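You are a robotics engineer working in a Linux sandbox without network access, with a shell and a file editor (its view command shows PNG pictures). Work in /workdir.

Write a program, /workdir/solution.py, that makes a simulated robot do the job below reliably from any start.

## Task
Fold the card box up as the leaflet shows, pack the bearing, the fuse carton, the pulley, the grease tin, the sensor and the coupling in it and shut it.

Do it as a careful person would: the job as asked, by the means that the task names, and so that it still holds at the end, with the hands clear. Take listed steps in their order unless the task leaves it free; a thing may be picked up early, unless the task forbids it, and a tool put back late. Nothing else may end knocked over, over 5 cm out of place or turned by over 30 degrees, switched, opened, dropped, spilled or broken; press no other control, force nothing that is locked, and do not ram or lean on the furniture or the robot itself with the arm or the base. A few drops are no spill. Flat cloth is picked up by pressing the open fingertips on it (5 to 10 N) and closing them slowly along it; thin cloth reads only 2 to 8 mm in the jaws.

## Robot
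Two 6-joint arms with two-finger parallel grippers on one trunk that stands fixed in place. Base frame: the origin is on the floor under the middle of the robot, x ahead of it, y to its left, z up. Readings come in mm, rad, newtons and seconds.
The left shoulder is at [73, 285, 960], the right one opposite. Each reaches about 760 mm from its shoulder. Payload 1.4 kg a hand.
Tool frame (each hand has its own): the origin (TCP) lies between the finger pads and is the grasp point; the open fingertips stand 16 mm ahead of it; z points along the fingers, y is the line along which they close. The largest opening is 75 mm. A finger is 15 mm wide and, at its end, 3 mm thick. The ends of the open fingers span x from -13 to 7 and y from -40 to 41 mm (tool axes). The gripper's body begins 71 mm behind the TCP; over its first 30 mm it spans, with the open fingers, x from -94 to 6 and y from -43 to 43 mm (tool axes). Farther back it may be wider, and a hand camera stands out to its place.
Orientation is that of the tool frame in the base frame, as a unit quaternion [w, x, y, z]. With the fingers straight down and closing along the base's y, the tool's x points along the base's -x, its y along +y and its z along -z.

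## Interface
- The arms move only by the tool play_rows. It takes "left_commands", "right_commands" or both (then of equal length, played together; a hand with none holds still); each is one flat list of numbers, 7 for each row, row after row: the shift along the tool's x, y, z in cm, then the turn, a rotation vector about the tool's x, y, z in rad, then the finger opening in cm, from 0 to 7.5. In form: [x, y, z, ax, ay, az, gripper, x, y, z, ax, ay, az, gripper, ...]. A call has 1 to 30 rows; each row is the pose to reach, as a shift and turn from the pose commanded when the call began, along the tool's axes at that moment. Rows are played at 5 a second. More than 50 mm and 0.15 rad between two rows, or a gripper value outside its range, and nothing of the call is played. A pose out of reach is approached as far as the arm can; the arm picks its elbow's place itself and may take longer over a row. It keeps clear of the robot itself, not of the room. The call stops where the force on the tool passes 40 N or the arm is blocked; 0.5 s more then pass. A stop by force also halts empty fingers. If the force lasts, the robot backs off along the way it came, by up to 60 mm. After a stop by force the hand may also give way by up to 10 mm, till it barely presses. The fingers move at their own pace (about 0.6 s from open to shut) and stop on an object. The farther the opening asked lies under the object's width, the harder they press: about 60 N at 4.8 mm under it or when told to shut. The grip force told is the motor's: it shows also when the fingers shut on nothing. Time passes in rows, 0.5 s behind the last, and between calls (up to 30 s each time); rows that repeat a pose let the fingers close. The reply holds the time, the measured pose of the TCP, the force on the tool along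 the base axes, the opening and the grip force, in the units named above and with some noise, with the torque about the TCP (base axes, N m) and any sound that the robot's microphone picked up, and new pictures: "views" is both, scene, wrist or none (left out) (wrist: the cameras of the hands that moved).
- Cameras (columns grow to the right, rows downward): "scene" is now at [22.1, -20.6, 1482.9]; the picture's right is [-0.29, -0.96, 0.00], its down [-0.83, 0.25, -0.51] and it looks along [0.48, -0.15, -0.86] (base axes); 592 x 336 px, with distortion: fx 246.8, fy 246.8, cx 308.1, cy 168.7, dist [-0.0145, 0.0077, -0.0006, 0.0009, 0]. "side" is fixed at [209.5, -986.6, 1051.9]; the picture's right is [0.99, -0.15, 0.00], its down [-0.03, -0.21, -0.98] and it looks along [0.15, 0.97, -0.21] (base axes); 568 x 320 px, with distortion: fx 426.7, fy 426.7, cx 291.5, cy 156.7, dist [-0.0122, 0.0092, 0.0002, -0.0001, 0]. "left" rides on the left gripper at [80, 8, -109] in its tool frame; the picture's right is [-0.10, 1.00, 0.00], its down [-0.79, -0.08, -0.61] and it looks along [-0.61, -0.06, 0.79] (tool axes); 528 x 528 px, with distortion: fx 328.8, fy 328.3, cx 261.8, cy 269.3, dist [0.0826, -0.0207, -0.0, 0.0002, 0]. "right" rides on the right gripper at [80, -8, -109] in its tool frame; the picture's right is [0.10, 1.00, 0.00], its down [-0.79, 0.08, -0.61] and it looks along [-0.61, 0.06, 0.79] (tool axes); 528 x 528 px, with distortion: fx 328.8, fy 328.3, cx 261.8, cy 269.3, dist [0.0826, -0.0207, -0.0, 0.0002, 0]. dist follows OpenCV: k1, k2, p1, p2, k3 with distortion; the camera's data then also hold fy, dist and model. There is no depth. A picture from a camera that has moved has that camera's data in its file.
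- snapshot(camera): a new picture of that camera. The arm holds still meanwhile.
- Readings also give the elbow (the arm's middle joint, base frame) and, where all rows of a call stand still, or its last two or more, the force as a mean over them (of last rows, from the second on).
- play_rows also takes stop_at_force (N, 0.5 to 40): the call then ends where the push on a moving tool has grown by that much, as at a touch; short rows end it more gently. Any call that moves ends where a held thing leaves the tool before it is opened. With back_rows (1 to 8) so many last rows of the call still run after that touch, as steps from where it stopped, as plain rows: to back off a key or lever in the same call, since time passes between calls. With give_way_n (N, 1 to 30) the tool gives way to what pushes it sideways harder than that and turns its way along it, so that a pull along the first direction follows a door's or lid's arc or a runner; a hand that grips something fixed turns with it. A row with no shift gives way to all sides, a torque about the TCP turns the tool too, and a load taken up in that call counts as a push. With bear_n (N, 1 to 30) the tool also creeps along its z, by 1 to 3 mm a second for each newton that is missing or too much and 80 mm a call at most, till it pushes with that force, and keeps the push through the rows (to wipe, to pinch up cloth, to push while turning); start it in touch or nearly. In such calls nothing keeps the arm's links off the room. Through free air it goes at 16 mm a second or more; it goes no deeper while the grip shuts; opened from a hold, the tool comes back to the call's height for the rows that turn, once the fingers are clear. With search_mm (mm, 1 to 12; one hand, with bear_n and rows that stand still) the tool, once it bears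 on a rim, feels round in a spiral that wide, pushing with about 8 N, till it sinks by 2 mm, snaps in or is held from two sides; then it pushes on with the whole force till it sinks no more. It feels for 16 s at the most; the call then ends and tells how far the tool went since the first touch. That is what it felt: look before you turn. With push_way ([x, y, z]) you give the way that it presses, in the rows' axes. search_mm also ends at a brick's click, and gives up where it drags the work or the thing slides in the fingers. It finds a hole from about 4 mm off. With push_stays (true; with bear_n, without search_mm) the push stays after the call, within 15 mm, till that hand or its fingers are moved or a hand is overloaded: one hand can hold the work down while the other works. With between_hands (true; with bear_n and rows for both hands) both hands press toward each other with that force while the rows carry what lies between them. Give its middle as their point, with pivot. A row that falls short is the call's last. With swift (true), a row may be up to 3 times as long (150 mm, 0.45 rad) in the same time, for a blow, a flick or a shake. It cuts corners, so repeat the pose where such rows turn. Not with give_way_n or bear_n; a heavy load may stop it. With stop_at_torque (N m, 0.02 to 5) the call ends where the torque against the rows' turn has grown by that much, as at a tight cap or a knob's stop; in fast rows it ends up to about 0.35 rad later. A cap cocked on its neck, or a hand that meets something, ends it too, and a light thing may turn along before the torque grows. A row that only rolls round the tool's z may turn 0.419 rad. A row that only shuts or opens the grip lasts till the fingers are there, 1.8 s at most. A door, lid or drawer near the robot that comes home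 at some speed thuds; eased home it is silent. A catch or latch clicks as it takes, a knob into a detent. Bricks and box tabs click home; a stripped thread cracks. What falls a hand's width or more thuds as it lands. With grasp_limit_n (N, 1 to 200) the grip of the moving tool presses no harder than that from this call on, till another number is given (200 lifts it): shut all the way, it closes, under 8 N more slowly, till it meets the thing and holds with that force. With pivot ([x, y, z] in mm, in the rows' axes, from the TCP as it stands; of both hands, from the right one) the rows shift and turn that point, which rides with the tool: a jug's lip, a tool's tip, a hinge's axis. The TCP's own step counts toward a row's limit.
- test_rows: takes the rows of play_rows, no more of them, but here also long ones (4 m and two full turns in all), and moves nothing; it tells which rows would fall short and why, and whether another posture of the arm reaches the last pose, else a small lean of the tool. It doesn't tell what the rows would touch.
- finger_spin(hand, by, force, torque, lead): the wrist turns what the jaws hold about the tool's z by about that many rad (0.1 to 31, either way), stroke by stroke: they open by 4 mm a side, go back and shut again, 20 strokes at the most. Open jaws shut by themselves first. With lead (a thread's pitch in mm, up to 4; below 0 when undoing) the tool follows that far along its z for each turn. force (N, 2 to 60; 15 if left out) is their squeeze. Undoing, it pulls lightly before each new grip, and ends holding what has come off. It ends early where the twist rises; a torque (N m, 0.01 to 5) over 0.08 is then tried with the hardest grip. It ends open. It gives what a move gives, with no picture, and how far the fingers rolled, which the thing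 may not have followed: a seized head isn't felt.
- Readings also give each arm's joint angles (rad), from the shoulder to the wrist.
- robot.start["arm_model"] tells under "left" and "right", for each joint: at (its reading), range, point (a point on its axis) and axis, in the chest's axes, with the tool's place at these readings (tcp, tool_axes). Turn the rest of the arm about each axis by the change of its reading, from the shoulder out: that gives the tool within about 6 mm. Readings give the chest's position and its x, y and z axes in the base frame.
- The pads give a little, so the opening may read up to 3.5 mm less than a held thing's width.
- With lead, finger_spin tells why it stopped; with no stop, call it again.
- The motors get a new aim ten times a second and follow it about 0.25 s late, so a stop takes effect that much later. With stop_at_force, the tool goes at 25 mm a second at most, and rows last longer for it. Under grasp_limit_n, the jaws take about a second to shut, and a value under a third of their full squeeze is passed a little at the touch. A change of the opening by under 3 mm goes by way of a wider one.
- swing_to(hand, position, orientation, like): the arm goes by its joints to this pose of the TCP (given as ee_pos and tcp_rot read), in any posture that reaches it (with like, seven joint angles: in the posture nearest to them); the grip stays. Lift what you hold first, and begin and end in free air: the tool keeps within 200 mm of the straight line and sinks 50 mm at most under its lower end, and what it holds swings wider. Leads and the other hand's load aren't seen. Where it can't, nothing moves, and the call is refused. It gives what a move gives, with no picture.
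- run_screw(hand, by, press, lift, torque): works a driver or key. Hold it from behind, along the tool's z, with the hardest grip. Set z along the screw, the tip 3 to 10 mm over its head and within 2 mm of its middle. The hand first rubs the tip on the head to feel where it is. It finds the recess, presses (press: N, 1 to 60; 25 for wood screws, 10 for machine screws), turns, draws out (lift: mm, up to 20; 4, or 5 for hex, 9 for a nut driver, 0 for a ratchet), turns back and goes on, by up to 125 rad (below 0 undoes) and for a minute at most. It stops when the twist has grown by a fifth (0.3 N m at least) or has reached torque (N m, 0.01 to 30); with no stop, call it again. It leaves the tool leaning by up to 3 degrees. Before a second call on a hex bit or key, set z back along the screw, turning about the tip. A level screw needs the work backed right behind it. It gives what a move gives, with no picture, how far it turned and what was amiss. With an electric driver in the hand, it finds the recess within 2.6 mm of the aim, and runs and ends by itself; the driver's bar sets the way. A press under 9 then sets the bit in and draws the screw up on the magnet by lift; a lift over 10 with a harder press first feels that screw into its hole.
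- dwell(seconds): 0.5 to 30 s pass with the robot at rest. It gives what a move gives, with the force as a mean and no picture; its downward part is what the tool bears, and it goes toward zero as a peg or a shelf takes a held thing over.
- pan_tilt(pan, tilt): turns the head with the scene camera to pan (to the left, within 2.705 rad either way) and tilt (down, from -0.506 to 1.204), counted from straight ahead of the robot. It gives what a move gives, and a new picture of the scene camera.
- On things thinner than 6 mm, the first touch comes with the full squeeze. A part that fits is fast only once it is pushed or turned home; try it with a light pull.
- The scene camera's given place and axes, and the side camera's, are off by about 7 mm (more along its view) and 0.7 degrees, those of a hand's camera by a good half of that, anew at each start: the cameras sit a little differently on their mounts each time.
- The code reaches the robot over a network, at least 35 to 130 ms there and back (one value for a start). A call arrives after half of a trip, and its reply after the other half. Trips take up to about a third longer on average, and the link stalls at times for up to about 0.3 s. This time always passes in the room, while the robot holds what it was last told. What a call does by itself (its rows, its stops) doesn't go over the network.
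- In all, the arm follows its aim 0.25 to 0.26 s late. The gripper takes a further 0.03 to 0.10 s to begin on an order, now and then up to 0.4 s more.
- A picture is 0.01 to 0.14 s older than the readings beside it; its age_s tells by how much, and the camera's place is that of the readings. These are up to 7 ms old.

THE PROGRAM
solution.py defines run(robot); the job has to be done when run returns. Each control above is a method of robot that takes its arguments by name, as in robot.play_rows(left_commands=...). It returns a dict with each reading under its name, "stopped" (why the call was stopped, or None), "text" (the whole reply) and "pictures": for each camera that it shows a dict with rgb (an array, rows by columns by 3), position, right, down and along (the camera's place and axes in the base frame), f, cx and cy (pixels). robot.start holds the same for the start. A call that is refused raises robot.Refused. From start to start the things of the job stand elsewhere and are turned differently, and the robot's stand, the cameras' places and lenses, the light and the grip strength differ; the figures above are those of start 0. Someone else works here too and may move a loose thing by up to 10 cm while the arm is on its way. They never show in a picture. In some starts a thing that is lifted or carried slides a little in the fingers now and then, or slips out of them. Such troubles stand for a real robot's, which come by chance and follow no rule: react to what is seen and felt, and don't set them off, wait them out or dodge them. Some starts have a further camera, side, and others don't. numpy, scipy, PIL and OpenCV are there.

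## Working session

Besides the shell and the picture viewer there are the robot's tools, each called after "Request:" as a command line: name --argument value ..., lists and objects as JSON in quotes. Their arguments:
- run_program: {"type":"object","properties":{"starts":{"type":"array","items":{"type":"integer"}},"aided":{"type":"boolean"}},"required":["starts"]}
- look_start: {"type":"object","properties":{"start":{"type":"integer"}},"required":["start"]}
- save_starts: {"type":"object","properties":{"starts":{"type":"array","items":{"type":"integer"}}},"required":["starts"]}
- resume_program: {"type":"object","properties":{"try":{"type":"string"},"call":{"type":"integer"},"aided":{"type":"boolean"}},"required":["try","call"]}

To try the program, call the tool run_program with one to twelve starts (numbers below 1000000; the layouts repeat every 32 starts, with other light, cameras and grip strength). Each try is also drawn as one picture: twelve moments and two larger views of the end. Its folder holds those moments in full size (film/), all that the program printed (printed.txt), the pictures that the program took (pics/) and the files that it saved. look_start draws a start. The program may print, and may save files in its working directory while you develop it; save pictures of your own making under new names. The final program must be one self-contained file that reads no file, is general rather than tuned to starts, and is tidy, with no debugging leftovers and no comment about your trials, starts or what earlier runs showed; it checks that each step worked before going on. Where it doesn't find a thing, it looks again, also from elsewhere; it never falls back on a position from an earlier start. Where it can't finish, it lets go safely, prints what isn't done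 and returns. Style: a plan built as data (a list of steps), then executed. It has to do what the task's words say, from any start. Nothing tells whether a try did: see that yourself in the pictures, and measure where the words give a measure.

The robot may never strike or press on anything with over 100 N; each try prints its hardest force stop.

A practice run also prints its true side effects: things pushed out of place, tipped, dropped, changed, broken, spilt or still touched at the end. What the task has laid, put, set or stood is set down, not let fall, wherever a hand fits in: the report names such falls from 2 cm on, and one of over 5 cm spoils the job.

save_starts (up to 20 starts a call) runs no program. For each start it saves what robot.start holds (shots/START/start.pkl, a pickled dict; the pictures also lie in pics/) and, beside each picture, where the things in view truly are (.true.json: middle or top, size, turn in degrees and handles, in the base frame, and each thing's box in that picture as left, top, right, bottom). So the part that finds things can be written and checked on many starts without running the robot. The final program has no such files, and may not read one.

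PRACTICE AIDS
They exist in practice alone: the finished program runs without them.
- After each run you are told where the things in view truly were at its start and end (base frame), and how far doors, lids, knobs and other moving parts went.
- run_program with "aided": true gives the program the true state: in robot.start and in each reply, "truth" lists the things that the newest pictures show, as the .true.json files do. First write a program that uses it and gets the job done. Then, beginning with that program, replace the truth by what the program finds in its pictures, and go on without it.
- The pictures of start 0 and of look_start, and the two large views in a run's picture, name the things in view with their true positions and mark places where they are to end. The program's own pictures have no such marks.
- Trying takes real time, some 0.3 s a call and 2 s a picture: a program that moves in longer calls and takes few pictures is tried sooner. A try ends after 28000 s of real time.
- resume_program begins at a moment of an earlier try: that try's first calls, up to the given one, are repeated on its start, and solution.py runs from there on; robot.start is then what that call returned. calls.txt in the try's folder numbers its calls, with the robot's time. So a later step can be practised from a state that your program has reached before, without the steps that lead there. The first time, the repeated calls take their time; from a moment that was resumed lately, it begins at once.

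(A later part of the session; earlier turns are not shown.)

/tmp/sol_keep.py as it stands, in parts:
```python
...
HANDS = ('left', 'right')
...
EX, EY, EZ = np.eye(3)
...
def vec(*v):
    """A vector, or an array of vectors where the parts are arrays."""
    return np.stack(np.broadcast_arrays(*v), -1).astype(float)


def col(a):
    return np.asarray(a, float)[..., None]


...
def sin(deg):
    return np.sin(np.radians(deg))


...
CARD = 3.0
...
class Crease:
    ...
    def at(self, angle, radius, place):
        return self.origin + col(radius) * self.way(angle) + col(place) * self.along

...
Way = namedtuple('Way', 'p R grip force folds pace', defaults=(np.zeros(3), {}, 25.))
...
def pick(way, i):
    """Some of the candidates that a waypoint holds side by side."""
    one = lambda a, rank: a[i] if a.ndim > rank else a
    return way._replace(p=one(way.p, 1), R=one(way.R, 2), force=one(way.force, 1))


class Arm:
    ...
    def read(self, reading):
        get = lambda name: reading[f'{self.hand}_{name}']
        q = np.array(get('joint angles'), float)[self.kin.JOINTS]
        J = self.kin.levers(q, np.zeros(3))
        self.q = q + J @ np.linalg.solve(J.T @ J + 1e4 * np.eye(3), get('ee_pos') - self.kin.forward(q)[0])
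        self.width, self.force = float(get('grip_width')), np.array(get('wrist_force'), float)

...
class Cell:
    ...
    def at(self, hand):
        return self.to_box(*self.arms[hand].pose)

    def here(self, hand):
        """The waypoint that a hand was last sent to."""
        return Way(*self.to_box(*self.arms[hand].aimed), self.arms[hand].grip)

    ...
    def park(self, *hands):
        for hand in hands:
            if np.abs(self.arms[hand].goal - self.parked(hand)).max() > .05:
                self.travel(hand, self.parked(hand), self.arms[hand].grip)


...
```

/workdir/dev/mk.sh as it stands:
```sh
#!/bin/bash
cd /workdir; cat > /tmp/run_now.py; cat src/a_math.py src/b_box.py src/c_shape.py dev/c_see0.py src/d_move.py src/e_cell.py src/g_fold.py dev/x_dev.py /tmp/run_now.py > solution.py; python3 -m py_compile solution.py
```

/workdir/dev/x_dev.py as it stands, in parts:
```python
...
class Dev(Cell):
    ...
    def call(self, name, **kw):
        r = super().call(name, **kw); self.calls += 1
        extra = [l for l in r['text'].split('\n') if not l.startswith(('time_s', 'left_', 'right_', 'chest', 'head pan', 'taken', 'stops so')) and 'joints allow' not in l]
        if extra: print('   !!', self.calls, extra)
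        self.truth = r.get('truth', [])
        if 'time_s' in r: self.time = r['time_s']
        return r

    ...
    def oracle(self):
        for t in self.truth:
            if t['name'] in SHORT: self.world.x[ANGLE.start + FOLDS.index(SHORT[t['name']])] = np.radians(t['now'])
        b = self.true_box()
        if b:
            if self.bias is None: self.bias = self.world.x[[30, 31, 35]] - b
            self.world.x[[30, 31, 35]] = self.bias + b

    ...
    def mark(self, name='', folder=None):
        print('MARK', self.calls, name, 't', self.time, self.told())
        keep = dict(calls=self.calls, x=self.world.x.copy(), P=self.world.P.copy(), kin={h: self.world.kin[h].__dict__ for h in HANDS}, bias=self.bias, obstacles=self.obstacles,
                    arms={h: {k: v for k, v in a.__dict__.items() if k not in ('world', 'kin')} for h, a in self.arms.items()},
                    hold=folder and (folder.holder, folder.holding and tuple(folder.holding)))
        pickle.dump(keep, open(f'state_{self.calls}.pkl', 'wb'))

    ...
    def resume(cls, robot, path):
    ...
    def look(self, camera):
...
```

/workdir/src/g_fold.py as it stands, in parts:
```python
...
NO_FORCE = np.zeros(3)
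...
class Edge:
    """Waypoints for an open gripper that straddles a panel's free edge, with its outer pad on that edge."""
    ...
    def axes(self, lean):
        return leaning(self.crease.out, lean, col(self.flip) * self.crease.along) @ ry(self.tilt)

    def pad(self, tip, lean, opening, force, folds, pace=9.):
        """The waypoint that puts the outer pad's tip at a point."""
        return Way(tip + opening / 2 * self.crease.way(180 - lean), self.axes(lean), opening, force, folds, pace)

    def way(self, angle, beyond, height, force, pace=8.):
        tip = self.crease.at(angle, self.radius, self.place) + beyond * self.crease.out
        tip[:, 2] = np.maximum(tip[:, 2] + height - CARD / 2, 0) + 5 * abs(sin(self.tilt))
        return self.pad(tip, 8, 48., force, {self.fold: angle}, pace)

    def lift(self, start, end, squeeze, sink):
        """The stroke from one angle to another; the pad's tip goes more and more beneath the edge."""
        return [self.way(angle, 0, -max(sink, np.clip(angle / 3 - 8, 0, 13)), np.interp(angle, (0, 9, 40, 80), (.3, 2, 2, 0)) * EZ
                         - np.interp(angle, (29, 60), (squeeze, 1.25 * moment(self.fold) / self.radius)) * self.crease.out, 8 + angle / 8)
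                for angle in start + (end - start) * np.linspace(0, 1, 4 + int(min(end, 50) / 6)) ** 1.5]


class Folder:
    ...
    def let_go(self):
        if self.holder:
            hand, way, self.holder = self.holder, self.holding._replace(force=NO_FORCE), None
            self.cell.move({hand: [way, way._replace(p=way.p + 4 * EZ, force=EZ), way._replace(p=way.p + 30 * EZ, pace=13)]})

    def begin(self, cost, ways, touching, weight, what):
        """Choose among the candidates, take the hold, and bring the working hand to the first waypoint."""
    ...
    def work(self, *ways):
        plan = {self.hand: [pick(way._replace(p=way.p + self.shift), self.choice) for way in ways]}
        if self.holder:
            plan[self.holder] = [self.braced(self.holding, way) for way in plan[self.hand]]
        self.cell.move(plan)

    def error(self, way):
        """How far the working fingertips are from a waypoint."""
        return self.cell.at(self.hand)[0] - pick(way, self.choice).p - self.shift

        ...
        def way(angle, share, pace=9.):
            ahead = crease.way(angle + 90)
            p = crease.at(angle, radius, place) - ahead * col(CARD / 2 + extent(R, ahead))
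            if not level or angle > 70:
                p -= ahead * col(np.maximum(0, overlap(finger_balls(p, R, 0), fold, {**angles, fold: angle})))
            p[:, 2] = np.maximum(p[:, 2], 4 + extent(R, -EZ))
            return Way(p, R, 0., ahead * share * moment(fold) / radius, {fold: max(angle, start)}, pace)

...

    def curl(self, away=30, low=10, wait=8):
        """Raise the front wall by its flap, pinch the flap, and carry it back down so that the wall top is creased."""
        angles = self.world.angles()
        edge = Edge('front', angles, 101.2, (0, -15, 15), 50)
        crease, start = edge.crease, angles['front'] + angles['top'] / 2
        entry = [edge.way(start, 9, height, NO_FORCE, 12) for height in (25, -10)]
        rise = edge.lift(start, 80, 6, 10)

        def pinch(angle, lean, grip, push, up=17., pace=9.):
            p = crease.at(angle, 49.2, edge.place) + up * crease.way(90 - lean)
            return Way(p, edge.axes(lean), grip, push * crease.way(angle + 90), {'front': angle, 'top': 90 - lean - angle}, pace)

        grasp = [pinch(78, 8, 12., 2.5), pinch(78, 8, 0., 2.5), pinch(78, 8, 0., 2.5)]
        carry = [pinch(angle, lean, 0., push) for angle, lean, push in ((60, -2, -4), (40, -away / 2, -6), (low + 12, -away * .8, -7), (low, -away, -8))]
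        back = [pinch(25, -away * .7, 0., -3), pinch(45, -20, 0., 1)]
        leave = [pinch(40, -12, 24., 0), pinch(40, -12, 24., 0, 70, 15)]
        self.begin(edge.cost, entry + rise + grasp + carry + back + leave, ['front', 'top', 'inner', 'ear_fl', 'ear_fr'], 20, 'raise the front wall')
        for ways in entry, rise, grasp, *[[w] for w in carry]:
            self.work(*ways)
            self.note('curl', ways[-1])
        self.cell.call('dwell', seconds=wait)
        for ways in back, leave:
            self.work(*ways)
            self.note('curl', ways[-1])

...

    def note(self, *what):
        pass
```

```bash
cd /workdir && python3 - <<'EOF'
s = open('src/g_fold.py').read()
a = s.index("    def curl(self"); b = s.index("    def note(self")
s = s[:a] + '''    def settle(self, way, axes=(1, 1, 1)):
        """Go to a waypoint, and make good what the arm falls short of it."""
        self.work(way)
        self.work(way._replace(p=way.p - np.clip(self.error(way), -8, 8) * axes))

    def curl(self, away=36, low=5, wait=25):
        """Raise the front wall by its flap, pinch the flap, and carry it back down so that the wall top is creased."""
        angles = self.world.angles()
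        edge = Edge('front', angles, 101.2, (0, -15, 15), 45)
        crease, start = edge.crease, angles['front'] + angles['top'] / 2

        def pinch(angle, lean, grip, push, up=3., pace=9.):
            p = crease.at(angle, 49.2, edge.place) + col(up + 5 * abs(sin(edge.tilt))) * crease.way(90 - lean)
            return Way(p, edge.axes(lean), grip, push * crease.way(angle + 90), {'front': angle, 'top': 90 - lean - angle}, pace)

        entry = [edge.way(start, 9, height, NO_FORCE, 12) for height in (25, -10)]
        rise = edge.lift(start, 76, 5, 10)
        around, grasp = pinch(80, 8, 14., 2), pinch(82, 6, 0., 2)
        carry = [pinch(*row) for row in ((86, -12, 0., 2), (70, -20, 0., -2), (45, -away * .7, 0., -5), (22, -away * .9, 0., -7), (low, -away, 0., -8))]
        back = [pinch(25, -away * .9, 0., -3), pinch(38, -away * .7, 0., 0)]
        leave = [pinch(36, -20, 26., 0), pinch(36, -20, 26., 0, 70, 15)]
        self.begin(edge.cost, [*entry, *rise, around, *carry, *back, *leave], ['front', 'top', 'inner', 'ear_fl', 'ear_fr'], 20, 'raise the front wall')
        self.work(*entry)
        self.work(*rise)
        self.settle(around, EZ)
        self.note('around', around)
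        self.shift[2] = self.cell.here(self.hand).p[2] - pick(around, self.choice).p[2]
        self.work(grasp, grasp)
        self.note('grasp', grasp)
        self.shift[2] = 0
        for w in carry:
            self.work(w)
            self.note('curl', w)
        self.cell.call('dwell', seconds=wait)
        for ways in back, leave:
            self.work(*ways)
            self.note('curl', ways[-1])

    def roll(self):
        """Push the front wall upright with one finger, and fold the inner wall down over the ears with the other."""
        angles = self.world.angles()
        edge = Edge('front', angles, 0, (0, -12, 12), 45)
        crease, start, bent = edge.crease, angles['front'], angles['top'] + angles['inner']

        def backing(front, radius):
            return crease.at(front, radius, edge.place) - CARD / 2 * crease.way(front + 90)

        def raising(front):
            lean = np.interp(front, (30, 83), (10, 28))
            tip = backing(front, 50) - np.interp(front, (30, 70), (7, 11)) * crease.way(max(front, 90 - lean))
            force = 4 * np.clip((front - start) / 40, 0, 1) * crease.way(max(front, 60) + 90)
            return edge.pad(tip, lean, 75., force, {'front': max(front, start)})

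        def rolling(front, total, height, force):
            hinge = crease.at(front, 49.2, 0) + crease.way(front + 90) * np.interp(total, (90, 170), (3, 6.8))
            _, y, z = hinge + 33 * crease.way(front + total) - CARD / 2 * crease.way(front + total + 90) - backing(front, height)[0]
            return edge.pad(backing(front, height), np.degrees(np.arctan2(z, y)), np.hypot(y, z), vec(0, *force),
                            {'front': front, 'top': min(total, 90), 'inner': max(total - 90, 0)})

        rise = [raising(a) for a in np.linspace(start - 10, 81, 6)]
        above = rise[0]._replace(p=rise[0].p + 75 * EZ, pace=15)
        reach = [edge.pad(backing(82, 40), 43, opening, 4 * EY, {'front': 82}) for opening in (75., 52.)]
        over = [rolling(*row) for row in ((82, 85, 38, (3, -4)), (82, 105, 35, (2, -7)), (83, 125, 31, (2, -7)),
                                          (85, 145, 26, (3, -5)), (88, 165, 20, (4, -4)), (90, 180, 17, (4, -3)))]
        clamp = [over[-1]._replace(grip=7.), over[-1]._replace(grip=7., force=vec(0, 3, -12), p=over[-1].p - 3 * EZ)]
        leave = [over[-1]._replace(grip=24., force=NO_FORCE), over[-1]._replace(p=over[-1].p + 70 * EZ, grip=24., force=NO_FORCE, pace=15)]
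        self.begin(edge.cost, [above, *rise, *reach, *over, *leave], ['front', 'top', 'inner', 'ear_fr', 'ear_fl'], 18, 'roll the front wall')
        self.work(rise[0])
        self.work(*rise[1:])
        self.note('risen', rise[-1])
        for w in reach + over + clamp + leave:
            self.work(w)
            self.note('over', w)

''' + s[b:]
open('src/g_fold.py', 'w').write(s)
EOF
cat > /tmp/r.py <<'EOF'
def run(robot):
    c, f = Dev.resume(robot, '/workdir/runs/032_start30/state_126.pkl')
    f.curl(); c.oracle()
    c.mark('curled', f)
    f.roll(); c.oracle(); print(c.heard); c.look(f.hand); c.mark('rolled', f)
    f.let_go(); c.park(*HANDS); c.look('scene'); c.mark('front', f)
EOF
dev/mk.sh < /tmp/r.py && timeout 250 python3 -u dev/fake.py 30 2>&1 | grep -v '^ [0-9]' | head -8
```

```text
> raise the front wall: left cost 0.86 p [ -15 -151   20] z [ 62  11 -78] x [-79   9 -61] hold [54 22  4] [-31  -5 -95] [ 73 -65 -21] 10.3s
MARK 140 curled t 19.5 {}
> roll the front wall: left cost 0.44 p [  0 -81  27] z [ 50  16 -85] x [-87   9 -49] hold [54 22  4] [-31  -5 -95] [ 73 -65 -21] 5.8s

MARK 157 rolled t 40.2 {}
MARK 161 front t 49.0 {}
cpu 17.149889945983887
```

```bash
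cd /workdir && ls && wc -l src/* dev/* && cat /tmp/r.py && cat src/g_fold.py
```

```text
__pycache__
dev
pics
runs
shots
solution.py
src
start0
  161 src/a_math.py
  109 src/b_box.py
   56 src/c_shape.py
   88 src/d_move.py
  165 src/e_cell.py
  360 src/g_fold.py
   11 dev/an1.py
   13 dev/an2.py
   67 dev/base0.py
  187 dev/c_see0.py
   37 dev/cal1.py
  221 dev/e_exp.py
   33 dev/fake.py
   60 dev/flat.py
   19 dev/grip.py
    2 dev/last.sh
    8 dev/lib.py
    2 dev/mk.sh
   17 dev/mont.py
   20 dev/ortho0.py
   27 dev/ortho1.py
   31 dev/t_kin.py
   14 dev/tips.py
  100 dev/x_dev.py
 1808 total
def run(robot):
    c, f = Dev.resume(robot, '/workdir/runs/032_start30/state_126.pkl')
    f.curl(); c.oracle()
    c.mark('curled', f)
    f.roll(); c.oracle(); print(c.heard); c.look(f.hand); c.mark('rolled', f)
    f.let_go(); c.park(*HANDS); c.look('scene'); c.mark('front', f)


# ---------------------------------------------------------------------------------------------
# Folding. Every fold is one hand's stroke while the other hand holds the base down. A stroke is
# laid out for many tool orientations side by side, and the best one that the arms can make is taken.
# ---------------------------------------------------------------------------------------------
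FLEX = .55          # mm that the fingertips give for each newton, unseen by the motors
MOMENT = 1.2        # N mm that it takes to fold a crease, for each mm of its length
CREASE_LENGTH = {'side': 146, 'ear': 43, 'front': 186, 'top': 179, 'inner': 179, 'back': 184, 'lid': 176, 'wing': 132, 'tuck': 165}
NO_FORCE = np.zeros(3)
FINGER_ENDS = fingers(0)[fingers(0)[:, 2] > 12] - [*TIP, 0]


def moment(fold):
    return MOMENT * CREASE_LENGTH[fold.split('_')[0]]


def rest(peak):
    """The angle to which a crease springs back once it has been folded this far."""
    return max(0, .55 * (peak - 11))


def leaning(toward, lean, camera):
    """Tool axes with the wrist leaning that many degrees toward a level direction."""
    return aim(-(unit(toward) * col(sin(lean)) + EZ * col(cos(lean))), camera)


def finger_balls(p, R, grip):
    return placed(fingers(grip) - [*TIP, 0], p, R)


def extent(R, direction):
    """How far the shut fingertips reach from their middle in a direction."""
    return (apply(inv(R), direction) @ FINGER_ENDS[:, :3].T + FINGER_ENDS[:, 3]).max(-1)


def overlap(balls, panel, angles):
    """How far spheres that lie over a panel reach past its outer face."""
    R, t = panel_poses(angles)[panel]
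    local, radius, (low, high) = (balls[..., :3] - t) @ R, balls[..., 3:], BOUNDS[NAMES.index(panel)]
    over = ((local[..., :2] > low[:2] - radius / 2) & (local[..., :2] < high[:2] + radius / 2)).all(-1)
    return np.where(over, local[..., 2] + radius[..., 0], -50).max(-1)


class Edge:
    """Waypoints for an open gripper that straddles a panel's free edge, with its outer pad on that edge."""

    def __init__(self, fold, angles, radius, places, stiffness):
        self.fold, self.crease, self.radius = fold, Crease(fold, angles), radius
        self.place, self.flip, self.tilt = grid(places, (1, -1), (0, -10, 10, -20, 20, -30, 30, -38, 38))
        self.cost = np.square(self.tilt / stiffness) + abs(self.place - places[0]) / 100

    def axes(self, lean):
        return leaning(self.crease.out, lean, col(self.flip) * self.crease.along) @ ry(self.tilt)

    def pad(self, tip, lean, opening, force, folds, pace=9.):
        """The waypoint that puts the outer pad's tip at a point."""
        return Way(tip + opening / 2 * self.crease.way(180 - lean), self.axes(lean), opening, force, folds, pace)

    def way(self, angle, beyond, height, force, pace=8.):
        tip = self.crease.at(angle, self.radius, self.place) + beyond * self.crease.out
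        tip[:, 2] = np.maximum(tip[:, 2] + height - CARD / 2, 0) + 5 * abs(sin(self.tilt))
        return self.pad(tip, 8, 48., force, {self.fold: angle}, pace)

    def lift(self, start, end, squeeze, sink):
        """The stroke from one angle to another; the pad's tip goes more and more beneath the edge."""
        return [self.way(angle, 0, -max(sink, np.clip(angle / 3 - 8, 0, 13)), np.interp(angle, (0, 9, 40, 80), (.3, 2, 2, 0)) * EZ
                         - np.interp(angle, (29, 60), (squeeze, 1.25 * moment(self.fold) / self.radius)) * self.crease.out, 8 + angle / 8)
                for angle in start + (end - start) * np.linspace(0, 1, 4 + int(min(end, 50) / 6)) ** 1.5]


class Folder:
    def __init__(self, cell):
        self.cell, self.world = cell, cell.world
        self.holder, self.holding = None, None      # the hand that holds the base, and its waypoint
        self.hand, self.choice = None, None         # the hand that works, and which candidate it follows

    def holds(self, hand, weight, ways):
        """The ways in which a hand can press the base down during a stroke, best first."""
        cell, arm = self.cell, self.cell.arms[hand]
        Rb, tb = self.world.box()
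        outward = (tb - arm.kin.foot) @ Rb
        x, y, tilt, lean, roll = grid((-54, -36, -18, 0, 18, 36, 54), (-44, -22, 0, 22, 44), (-10, 0, 12, 24, 34),
                                      (-26, -14, 0, 14, 26), (-90, -45, 0, 45, 90))
        R = about(EZ, np.arctan2(outward[1], outward[0])) @ ry(-tilt) @ rx(lean) @ rz(roll) @ DOWN
        p, cost = vec(x, y, CARD + extent(R, -EZ)), np.hypot(x, y) / 250 + abs(tilt - 6) / 50 + abs(lean) / 50 + abs(roll) / 400
        if hand == self.holder:
            p[0], R[0], cost[0] = self.holding.p, self.holding.R, -.3
        hold = Way(p, R, 0., -weight * EZ)
        q, push, strain = cell.solve(hand, [hold, self.braced(hold, max(ways, key=lambda way: np.hypot(*way.force[:2])))])
        good = np.flatnonzero(np.isfinite(strain) & self.steady(hold, ways))
        good = good[np.argsort(cost[good])]
        balls = arm.body(q[0, good], 0)
        keep = cell.room(balls) > 8
        for way in ways[::-4]:
            keep[keep] = cell.card_room(balls[keep], way.folds, ['base']) > 9
        good = good[keep]
        return cost[good], pick(hold, good), balls[keep], q[0, good] + push[1, good]

    @staticmethod
    def steady(hold, ways):
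        """Whether the base stays flat on the table under the held and the working force."""
        centres = [(-hold.force[2] * hold.p[..., :2] - way.force[2] * way.p[:2] + way.force[:2] * way.p[2])
                   / (-hold.force[2] - way.force[2]) for way in ways]
        return (np.abs(centres) < (82, 68)).all((0, -1))

    @staticmethod
    def braced(hold, way):
        """The hold, leaning against the working hand's push."""
        return hold._replace(force=hold.force - .65 * way.force * [1, 1, 0])

    def workable(self, hand, cost, ways, touching):
        """The best few candidates of a stroke that this hand can make."""
        q, push, strain = self.cell.solve(hand, ways)
        cost = cost + strain + .3 * (hand == self.holder)
        order, found = np.argsort(cost)[:np.isfinite(cost).sum()], []
        while len(order) and len(found) < 30:
            some, order = order[:60], order[60:]
            found += list(some[self.cell.clear(hand, ways, q[:, some], touching)])
        return [(cost[i], hand, i, q[:, i], push[:, i]) for i in found]

    def choose(self, cost, ways, touching, weight, what):
        """The best hand and candidate for a stroke, with a hold for the other hand (none for a weight of 0)."""
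        arms, holds, best = self.cell.arms, {}, (np.inf,)
        options = sorted((option for hand in HANDS for option in self.workable(hand, cost, ways, touching)), key=lambda o: o[0])
        if options and not weight:
            return *options[0][1:3], None
        for price, hand, i, q, push in options:
            other, these = OTHER[hand], [pick(way, i) for way in ways]
            if price - .3 > best[0]:
                break
            if other not in holds:
                holds[other] = self.holds(other, weight, these)
            prices, hold, balls, told = holds[other]
            swept = thinned(np.array([arms[hand].body(a, way.grip) for a, way in zip(q, these)]))
            commanded = thinned(np.array([body(arms[hand].kin, a, way.grip) for a, way in zip(q + push, these)]))
            left = np.flatnonzero(self.steady(hold, these))
            while len(left) and price + prices[left[0]] < best[0]:
                some, left = left[:50], left[50:]
                some = some[gap(balls[some, -40:], swept) > 12]
                room = gap(balls[some], swept)
                some, room = some[room > 12], room[room > 12]
                total = price + prices[some] + np.maximum(30 - room, 0) / 30
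                total[gap(body(arms[other].kin, told[some], 0), commanded) < 9] = np.inf
                if len(some) and total.min() < best[0]:
                    best = total.min(), hand, i, pick(hold, some[total.argmin()])
        if best[0] == np.inf:
            raise Trouble(f'no way to {what} from here')
        return best[1:]

    def hold(self, hand, way):
        """Press the base down with one hand's shut fingers."""
        cell = self.cell
        if hand == self.holder and np.allclose(way.p, self.holding.p) and np.allclose(way.R, self.holding.R):
            if way.force[2] != self.holding.force[2]:
                cell.move({hand: [way]})
        else:
            self.let_go()
            above = way._replace(p=way.p + 25 * EZ, force=NO_FORCE)
            if gap(cell.arms[OTHER[hand]].body(), cell.arms[hand].body(cell.joints(hand, way), 0)) < 50:
                cell.park(OTHER[hand])
            cell.reach(hand, above)
            cell.move({hand: [above._replace(p=way.p + 5 * EZ, pace=10), above._replace(p=way.p, pace=3), way._replace(force=-2 * EZ), way]})
        self.holder, self.holding = hand, way

    def let_go(self):
        if self.holder:
            hand, way, self.holder = self.holder, self.holding._replace(force=NO_FORCE), None
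            self.cell.move({hand: [way, way._replace(p=way.p + 4 * EZ, force=EZ), way._replace(p=way.p + 30 * EZ, pace=13)]})

    def begin(self, cost, ways, touching, weight, what):
        """Choose among the candidates, take the hold, and bring the working hand to the first waypoint."""
        self.hand, self.choice, hold = self.choose(cost, ways, touching, weight, what)
        if hold:
            self.hold(OTHER[self.hand], hold)
        else:
            self.let_go()
            self.cell.park(OTHER[self.hand])
        self.shift = np.zeros(3)
        self.cell.reach(self.hand, pick(ways[0], self.choice))

    def work(self, *ways):
        plan = {self.hand: [pick(way._replace(p=way.p + self.shift), self.choice) for way in ways]}
        if self.holder:
            plan[self.holder] = [self.braced(self.holding, way) for way in plan[self.hand]]
        self.cell.move(plan)

    def error(self, way):
        """How far the working fingertips are from a waypoint."""
        return self.cell.at(self.hand)[0] - pick(way, self.choice).p - self.shift

    def pry(self, fold, radius, places, squeeze, end, touching):
        """Lift a panel that lies flat: a finger's pad presses on its free edge and takes it up by friction.

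        A small lift comes first, which leaves a gap under the edge for a surer hold."""
        edge = Edge(fold, self.world.angles(), radius, places, 16)
        out, small = edge.crease.out, np.degrees(13 / radius)
        above = edge.way(0, 10, 30, NO_FORCE, 15)
        down = [edge.way(0, 8, 7, NO_FORCE, 12), edge.way(0, 8, 0, NO_FORCE, 2.3), edge.way(0, 8, 0, -2 * EZ), edge.way(0, 8, 0, -5 * EZ)]
        engage = [edge.way(0, 0, 0, -weight * EZ - push * out, 4) for weight, push in ((5, 2), (5, squeeze), (5, squeeze), (2, squeeze))]
        leave = [edge.way(end * .75, 0, -2, -3 * out, 15), edge.way(rest(end), 2, 0, NO_FORCE, 15), edge.way(rest(end), 9, 6, NO_FORCE, 15),
                 edge.way(rest(end), 9, 30, NO_FORCE, 15)]
        self.begin(edge.cost, [above, *down, *engage, *edge.lift(0, end, squeeze, 0), *leave], touching, 20, f'lift the {fold}')
        primed = False
        for attempt in range(8):
            self.work(*down)
            self.feel_table(down[-1])
            lift = edge.lift(0, end if primed else small, squeeze, 0)
            self.work(*engage, *lift)
            self.note('pry', lift[-1])
            if self.error(lift[-1]) @ out < -22:
                self.work(*(edge.way(end, beyond, 12, NO_FORCE, 20) for beyond in (-25, 25)), above)
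                primed = False
            elif primed:
                return self.work(*leave)
            else:
                self.cell.call('dwell', seconds=3 + attempt)
                self.work(edge.way(small * .6, 0, 0, -3 * out), edge.way(0, 0, 2, NO_FORCE), down[0])
                primed = True
        raise Trouble(f'the edge of the {fold} keeps slipping')

    def feel_table(self, way):
        """Lower the stroke till the fingertips bear on the table, and take the height found for its level."""
        for _ in range(4):
            self.note('table', way)
            error = self.error(way)[2]
            if error > -2.2:
                break
            self.shift[2] += error - 1
            self.work(way, way)
        self.shift[2] += error + 1

    def reached(self, fold, force):
        """The angle to which the working fingers, as they stand and bend, have pushed a panel."""
        (p, R), angles = self.cell.at(self.hand), self.world.angles()
        angle = (Crease(fold, angles).angle(p) + 90) % 360 - 90
        for _ in range(8):
            angle += overlap(finger_balls(p - FLEX * force, R, self.cell.arms[self.hand].grip), fold, {**angles, fold: angle})
        return angle

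    def push(self, fold, end, radius, places, touching, rounds=3, wait=0):
        """Push a panel round its crease from behind with the shut fingertips."""
        angles = self.world.angles()
        crease, start = Crease(fold, angles), angles[fold]
        level = abs(crease.axis[2]) < .5
        behind = unit((crease.out if level else -crease.way(.5 * (start + end) + 90)) * [1, 1, 0])
        first = max(start - 14, 6) if level else start - 14
        leans, swings = ((25, 35, 45), (-55, -30, 0, 30, 55)) if level else ((4, 14, 28), range(-135, 181, 45))
        place, lean, swing, roll = grid(places, leans, swings, range(0, 360, 45))
        R = leaning(rz(swing) @ behind, lean, rz(roll) @ behind)

        def way(angle, share, pace=9.):
            ahead = crease.way(angle + 90)
            p = crease.at(angle, radius, place) - ahead * col(CARD / 2 + extent(R, ahead))
            if not level or angle > 70:
                p -= ahead * col(np.maximum(0, overlap(finger_balls(p, R, 0), fold, {**angles, fold: angle})))
            p[:, 2] = np.maximum(p[:, 2], 4 + extent(R, -EZ))
            return Way(p, R, 0., ahead * share * moment(fold) / radius, {fold: max(angle, start)}, pace)

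        arc = [way(a, np.clip((a - start + 5) / 20, 0, 1), 12) for a in np.linspace(first, end - 7, 2 + int((end - first) / 16))]
        entry = arc[0]._replace(p=arc[0].p + (crease.out * 28 if level else -crease.way(first + 90) * 6), force=NO_FORCE, pace=15)
        settled = max(rest(end), start)
        leave = [way(a, share, 20)._replace(folds={fold: max(a, settled)})
                 for a, share in zip(np.linspace(end, settled - 14, 5)[1:], (.6, .3, 0, 0))]
        leave.append(leave[-1]._replace(p=leave[-1].p + 40 * EZ + 10 * behind))
        shank = (crease.at(end, radius, place) - way(end, 1).p) @ crease.way(end + 90) - extent(R, crease.way(end + 90))
        cost = abs(place - places[0]) / 100 + .3 * (roll % 180 != 90) + shank / 8 \
            + (abs(lean - 35) / 40 + abs(swing) / 80 if level else abs(lean - 8) / 40)
        self.begin(cost, [entry._replace(p=entry.p + 40 * EZ), entry, *arc, way(end, 1), *leave], touching,
                   20 if level else 12, f'fold the {fold}')
        self.work(entry, *arc)
        aimed = end - 7
        for _ in range(rounds):
            short = end - self.reached(fold, arc[-1].force)
            self.note(f'short {short:.1f}', way(aimed, 1))
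            if short < 1.5:
                break
            aimed += min(short, 12)
            self.work(way(aimed, 1))
        if wait:
            self.cell.call('dwell', seconds=wait)
        self.note(f'reached {self.reached(fold, arc[-1].force):.1f}', way(aimed, 1))
        self.work(*leave)

    def settle(self, way, axes=(1, 1, 1)):
        """Go to a waypoint, and make good what the arm falls short of it."""
        self.work(way)
        self.work(way._replace(p=way.p - np.clip(self.error(way), -8, 8) * axes))

    def curl(self, away=36, low=5, wait=25):
        """Raise the front wall by its flap, pinch the flap, and carry it back down so that the wall top is creased."""
        angles = self.world.angles()
        edge = Edge('front', angles, 101.2, (0, -15, 15), 45)
        crease, start = edge.crease, angles['front'] + angles['top'] / 2

        def pinch(angle, lean, grip, push, up=3., pace=9.):
            p = crease.at(angle, 49.2, edge.place) + col(up + 5 * abs(sin(edge.tilt))) * crease.way(90 - lean)
            return Way(p, edge.axes(lean), grip, push * crease.way(angle + 90), {'front': angle, 'top': 90 - lean - angle}, pace)

        entry = [edge.way(start, 9, height, NO_FORCE, 12) for height in (25, -10)]
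        rise = edge.lift(start, 76, 5, 10)
        around, grasp = pinch(80, 8, 14., 2), pinch(82, 6, 0., 2)
        carry = [pinch(*row) for row in ((86, -12, 0., 2), (70, -20, 0., -2), (45, -away * .7, 0., -5), (22, -away * .9, 0., -7), (low, -away, 0., -8))]
        back = [pinch(25, -away * .9, 0., -3), pinch(38, -away * .7, 0., 0)]
        leave = [pinch(36, -20, 26., 0), pinch(36, -20, 26., 0, 70, 15)]
        self.begin(edge.cost, [*entry, *rise, around, *carry, *back, *leave], ['front', 'top', 'inner', 'ear_fl', 'ear_fr'], 20, 'raise the front wall')
        self.work(*entry)
        self.work(*rise)
        self.settle(around, EZ)
        self.note('around', around)
        self.shift[2] = self.cell.here(self.hand).p[2] - pick(around, self.choice).p[2]
        self.work(grasp, grasp)
        self.note('grasp', grasp)
        self.shift[2] = 0
        for w in carry:
            self.work(w)
            self.note('curl', w)
        self.cell.call('dwell', seconds=wait)
        for ways in back, leave:
            self.work(*ways)
            self.note('curl', ways[-1])

    def roll(self):
        """Push the front wall upright with one finger, and fold the inner wall down over the ears with the other."""
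        angles = self.world.angles()
        edge = Edge('front', angles, 0, (0, -12, 12), 45)
        crease, start, bent = edge.crease, angles['front'], angles['top'] + angles['inner']

        def backing(front, radius):
            return crease.at(front, radius, edge.place) - CARD / 2 * crease.way(front + 90)

        def raising(front):
            lean = np.interp(front, (30, 83), (10, 28))
            tip = backing(front, 50) - np.interp(front, (30, 70), (7, 11)) * crease.way(max(front, 90 - lean))
            force = 4 * np.clip((front - start) / 40, 0, 1) * crease.way(max(front, 60) + 90)
            return edge.pad(tip, lean, 75., force, {'front': max(front, start)})

        def rolling(front, total, height, force):
            hinge = crease.at(front, 49.2, 0) + crease.way(front + 90) * np.interp(total, (90, 170), (3, 6.8))
            _, y, z = hinge + 33 * crease.way(front + total) - CARD / 2 * crease.way(front + total + 90) - backing(front, height)[0]
            return edge.pad(backing(front, height), np.degrees(np.arctan2(z, y)), np.hypot(y, z), vec(0, *force),
                            {'front': front, 'top': min(total, 90), 'inner': max(total - 90, 0)})

        rise = [raising(a) for a in np.linspace(start - 10, 81, 6)]
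        above = rise[0]._replace(p=rise[0].p + 75 * EZ, pace=15)
        reach = [edge.pad(backing(82, 40), 43, opening, 4 * EY, {'front': 82}) for opening in (75., 52.)]
        over = [rolling(*row) for row in ((82, 85, 38, (3, -4)), (82, 105, 35, (2, -7)), (83, 125, 31, (2, -7)),
                                          (85, 145, 26, (3, -5)), (88, 165, 20, (4, -4)), (90, 180, 17, (4, -3)))]
        clamp = [over[-1]._replace(grip=7.), over[-1]._replace(grip=7., force=vec(0, 3, -12), p=over[-1].p - 3 * EZ)]
        leave = [over[-1]._replace(grip=24., force=NO_FORCE), over[-1]._replace(p=over[-1].p + 70 * EZ, grip=24., force=NO_FORCE, pace=15)]
        self.begin(edge.cost, [above, *rise, *reach, *over, *leave], ['front', 'top', 'inner', 'ear_fr', 'ear_fl'], 18, 'roll the front wall')
        self.work(rise[0])
        self.work(*rise[1:])
        self.note('risen', rise[-1])
        for w in reach + over + clamp + leave:
            self.work(w)
            self.note('over', w)

    def note(self, *what):
        pass
```

Request:
resume_program --try "032_start30" --call 126 --aided true

```text
start 30: the program ran to its end; ended at 487 s after 35 calls; force stops 0; side effects: spares leaflet on the floor; spares front is still touched; spares inner is still touched; picture: runs/034_start30/film.png
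truly, at the start (base frame, mm): card box middle [422.0, 59.0, 741.0], turned -92.0 degrees; bearing middle [550.0, -186.0, 752.0], turned 177.0 degrees; card box inside top [424.0, 59.0, 743.0], turned -92.0 degrees; fuse carton middle [461.0, -174.0, 753.0], turned 168.0 degrees; pulley middle [539.0, -265.0, 754.0], turned 172.0 degrees; grease tin middle [450.0, -253.0, 753.0], turned -176.0 degrees; sensor middle [524.0, -344.0, 753.0], turned 175.0 degrees; coupling middle [439.0, -332.0, 755.0], turned 172.0 degrees; card box inner wall middle [265.0, 65.0, 741.0], turned to 0.0 degrees (shut 90.0, open 0.0); card box wall top middle [293.0, 64.0, 741.0], turned to -0.0 degrees (shut 90.0, open 0.0); card box front wall middle [321.0, 63.0, 741.0], turned to -0.0 degrees (shut 90.0, open 0.0); card box right front ear middle [316.0, -53.0, 741.0], turned to -0.0 degrees (shut 90.0, open 0.0); card box right side middle [418.0, -57.0, 741.0], turned to 0.0 degrees (shut 90.0, open 0.0); card box left front ear middle [323.0, 179.0, 741.0], turned to -0.0 degrees (shut 90.0, open 0.0); spares tray middle [495.0, -259.0, 746.0], turned 172.0 degrees; card box left side middle [426.0, 176.0, 741.0], turned to 0.0 degrees (shut 90.0, open 0.0)
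truly, at the end (base frame, mm): card box middle [207.0, 445.0, 898.0], turned 32.0 degrees; bearing middle [550.0, -186.0, 752.0], turned 177.0 degrees; card box inside top [206.0, 447.0, 898.0], turned 32.0 degrees; fuse carton middle [461.0, -174.0, 753.0], turned 168.0 degrees; pulley middle [539.0, -265.0, 754.0], turned 172.0 degrees; grease tin middle [450.0, -253.0, 753.0], turned -176.0 degrees; sensor middle [524.0, -344.0, 753.0], turned 175.0 degrees; coupling middle [439.0, -332.0, 755.0], turned 172.0 degrees; card box inner wall middle [251.0, 456.0, 1001.0], turned to 12.5 degrees (shut 90.0, open 0.0); card box wall top middle [265.0, 433.0, 999.0], turned to 70.5 degrees (shut 90.0, open 0.0); card box front wall middle [259.0, 423.0, 975.0], turned to 43.2 degrees (shut 90.0, open 0.0); card box left front ear middle [195.0, 406.0, 997.0], turned to 79.4 degrees (shut 90.0, open 0.0); card box right front ear middle [337.0, 495.0, 929.0], turned to 75.8 degrees (shut 90.0, open 0.0); card box left side middle [128.0, 418.0, 949.0], turned to 81.3 degrees (shut 90.0, open 0.0); card box right side middle [297.0, 504.0, 854.0], turned to 4.4 degrees (shut 90.0, open 0.0); card box left back ear middle [101.0, 463.0, 885.0], turned to 79.1 degrees (shut 90.0, open 0.0)
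truly, parts that move: card box inner wall turns from 90 (shut) to 0 (open) degrees: 0 at the start, -0.8 to 14.8 on the way, 12.5 at the end; card box wall top turns from 90 (shut) to 0 (open) degrees: -0 at the start, -0 to 80.5 on the way, 70.5 at the end; card box front wall turns from 90 (shut) to 0 (open) degrees: -0 at the start, -0 to 91.3 on the way, 43.2 at the end; card box right front ear turns from 90 (shut) to 0 (open) degrees: -0 at the start, -0 to 132.7 on the way, 75.8 at the end; card box right side turns from 90 (shut) to 0 (open) degrees: 0 at the start, 0 to 82.8 on the way, 4.4 at the end; card box left front ear turns from 90 (shut) to 0 (open) degrees: -0 at the start, -0 to 129.8 on the way, 79.4 at the end; card box left side turns from 90 (shut) to 0 (open) degrees: 0 at the start, 0 to 81.3 on the way, 81.3 at the end; card box right back ear turns from 90 (shut) to 0 (open) degrees: 77.6 at the start, 77.3 to 77.6 on the way, 77.3 at the end
145 over left at [ -2.6 -57.2  65. ] err [-2.6 -1.  -1.5] felt [-0.5  1.7  2.7] w 74.9 {ear_fl: 90, ear_fr: 91, front: 83, side_r: 71, top: 44} box [424, 57, 741] -93 0
 146 over left at [  0.2 -75.9  55.8] err [  0.2 -11.4  -2.8] felt [ 4.1 14.  -9.9] w 56.2 {ear_fl: 79, ear_fr: 77, front: 60, inner: 6, side_r: 71, top: 68} box [426, 56, 741] -94 0
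 147 over left at [  0.4 -72.2  50. ] err [ 0.4 -6.3  0.8] felt [ 2.   7.6 -9.5] w 54.0 {ear_fl: 84, ear_fr: 86, front: 60, inner: 12, side_r: 71, top: 76} box [427, 55, 741] -94 0
 148 over left at [  1.8 -64.1  48. ] err [1.8 0.7 5.9] felt [  1.7   4.3 -11.5] w 54.0 {ear_fl: 99, ear_fr: 101, front: 70, inner: 13, side_r: 72, top: 76} box [427, 55, 741] -94 0
 149 over left at [  2.1 -57.1  45. ] err [ 2.1  7.8 10.6] felt [  1.5   2.7 -10.5] w 54.0 {ear_fl: 113, ear_fr: 115, front: 79, inner: 13, side_r: 75, top: 75} box [427, 55, 741] -94 0
 150 over left at [  2.1 -52.4  41.9] err [ 2.1 14.1 15. ] felt [ 1.8  2.8 -9.2] w 54.0 {ear_fl: 125, ear_fr: 127, front: 86, inner: 13, side_r: 80, top: 75} box [427, 55, 741] -94 0
 151 over left at [  1.9 -49.4  40.7] err [ 1.9 20.3 20.1] felt [  2.9   3.6 -10.8] w 54.0 {ear_fl: 130, ear_fr: 133, front: 90, inner: 13, side_r: 83, top: 75} box [427, 55, 741] -94 0
 152 over left at [  1.2 -48.4  42. ] err [ 1.2 24.7 23.9] felt [  4.3   4.  -13.7] w 54.0 {ear_fl: 127, ear_fr: 131, front: 89, inner: 13, side_r: 82, top: 75} box [427, 55, 741] -94 0
 153 over left at [  1.2 -48.5  41.8] err [ 1.2 24.6 23.7] felt [  4.3   4.  -13.6] w 54.0 {ear_fl: 127, ear_fr: 131, front: 89, inner: 13, side_r: 82, top: 75} box [427, 55, 741] -94 0
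 154 over left at [  0.9 -49.9  39.9] err [ 0.9 23.2 24.8] felt [  4.9   4.  -23.6] w 54.0 {ear_fl: 127, ear_fr: 131, front: 89, inner: 13, side_r: 82, top: 75} box [427, 55, 741] -94 0
 155 over left at [  2.9 -49.8  42.2] err [ 2.9 23.3 24.1] felt [  3.8  -0.1 -10.3] w 54.0 {ear_fl: 127, ear_fr: 131, front: 89, inner: 13, side_r: 82, top: 75} box [427, 54, 741] -94 0
 156 over left at [  1.8 -54.2  71.6] err [  1.8  18.9 -16.5] felt [-3.6 -4.4 10. ] w 53.8 {back: 11, ear_fl: 95, ear_fr: 103, front: 72, inner: 15, side_r: 81, top: 80} box [427, 54, 757] -94 11

MARK 157 rolled t 477.8 {back: 11, ear_fl: 95, ear_fr: 103, front: 72, inner: 15, side_r: 81, top: 80} box [427, 54, 757] -94 11
   !! 159 ['heard: thud, thud']
MARK 161 front t 486.8 {ear_fl: 79, ear_fr: 76, front: 43, inner: 12, side_l: 81, side_r: 4, top: 70} box [207, 445, 898] 32 54
```

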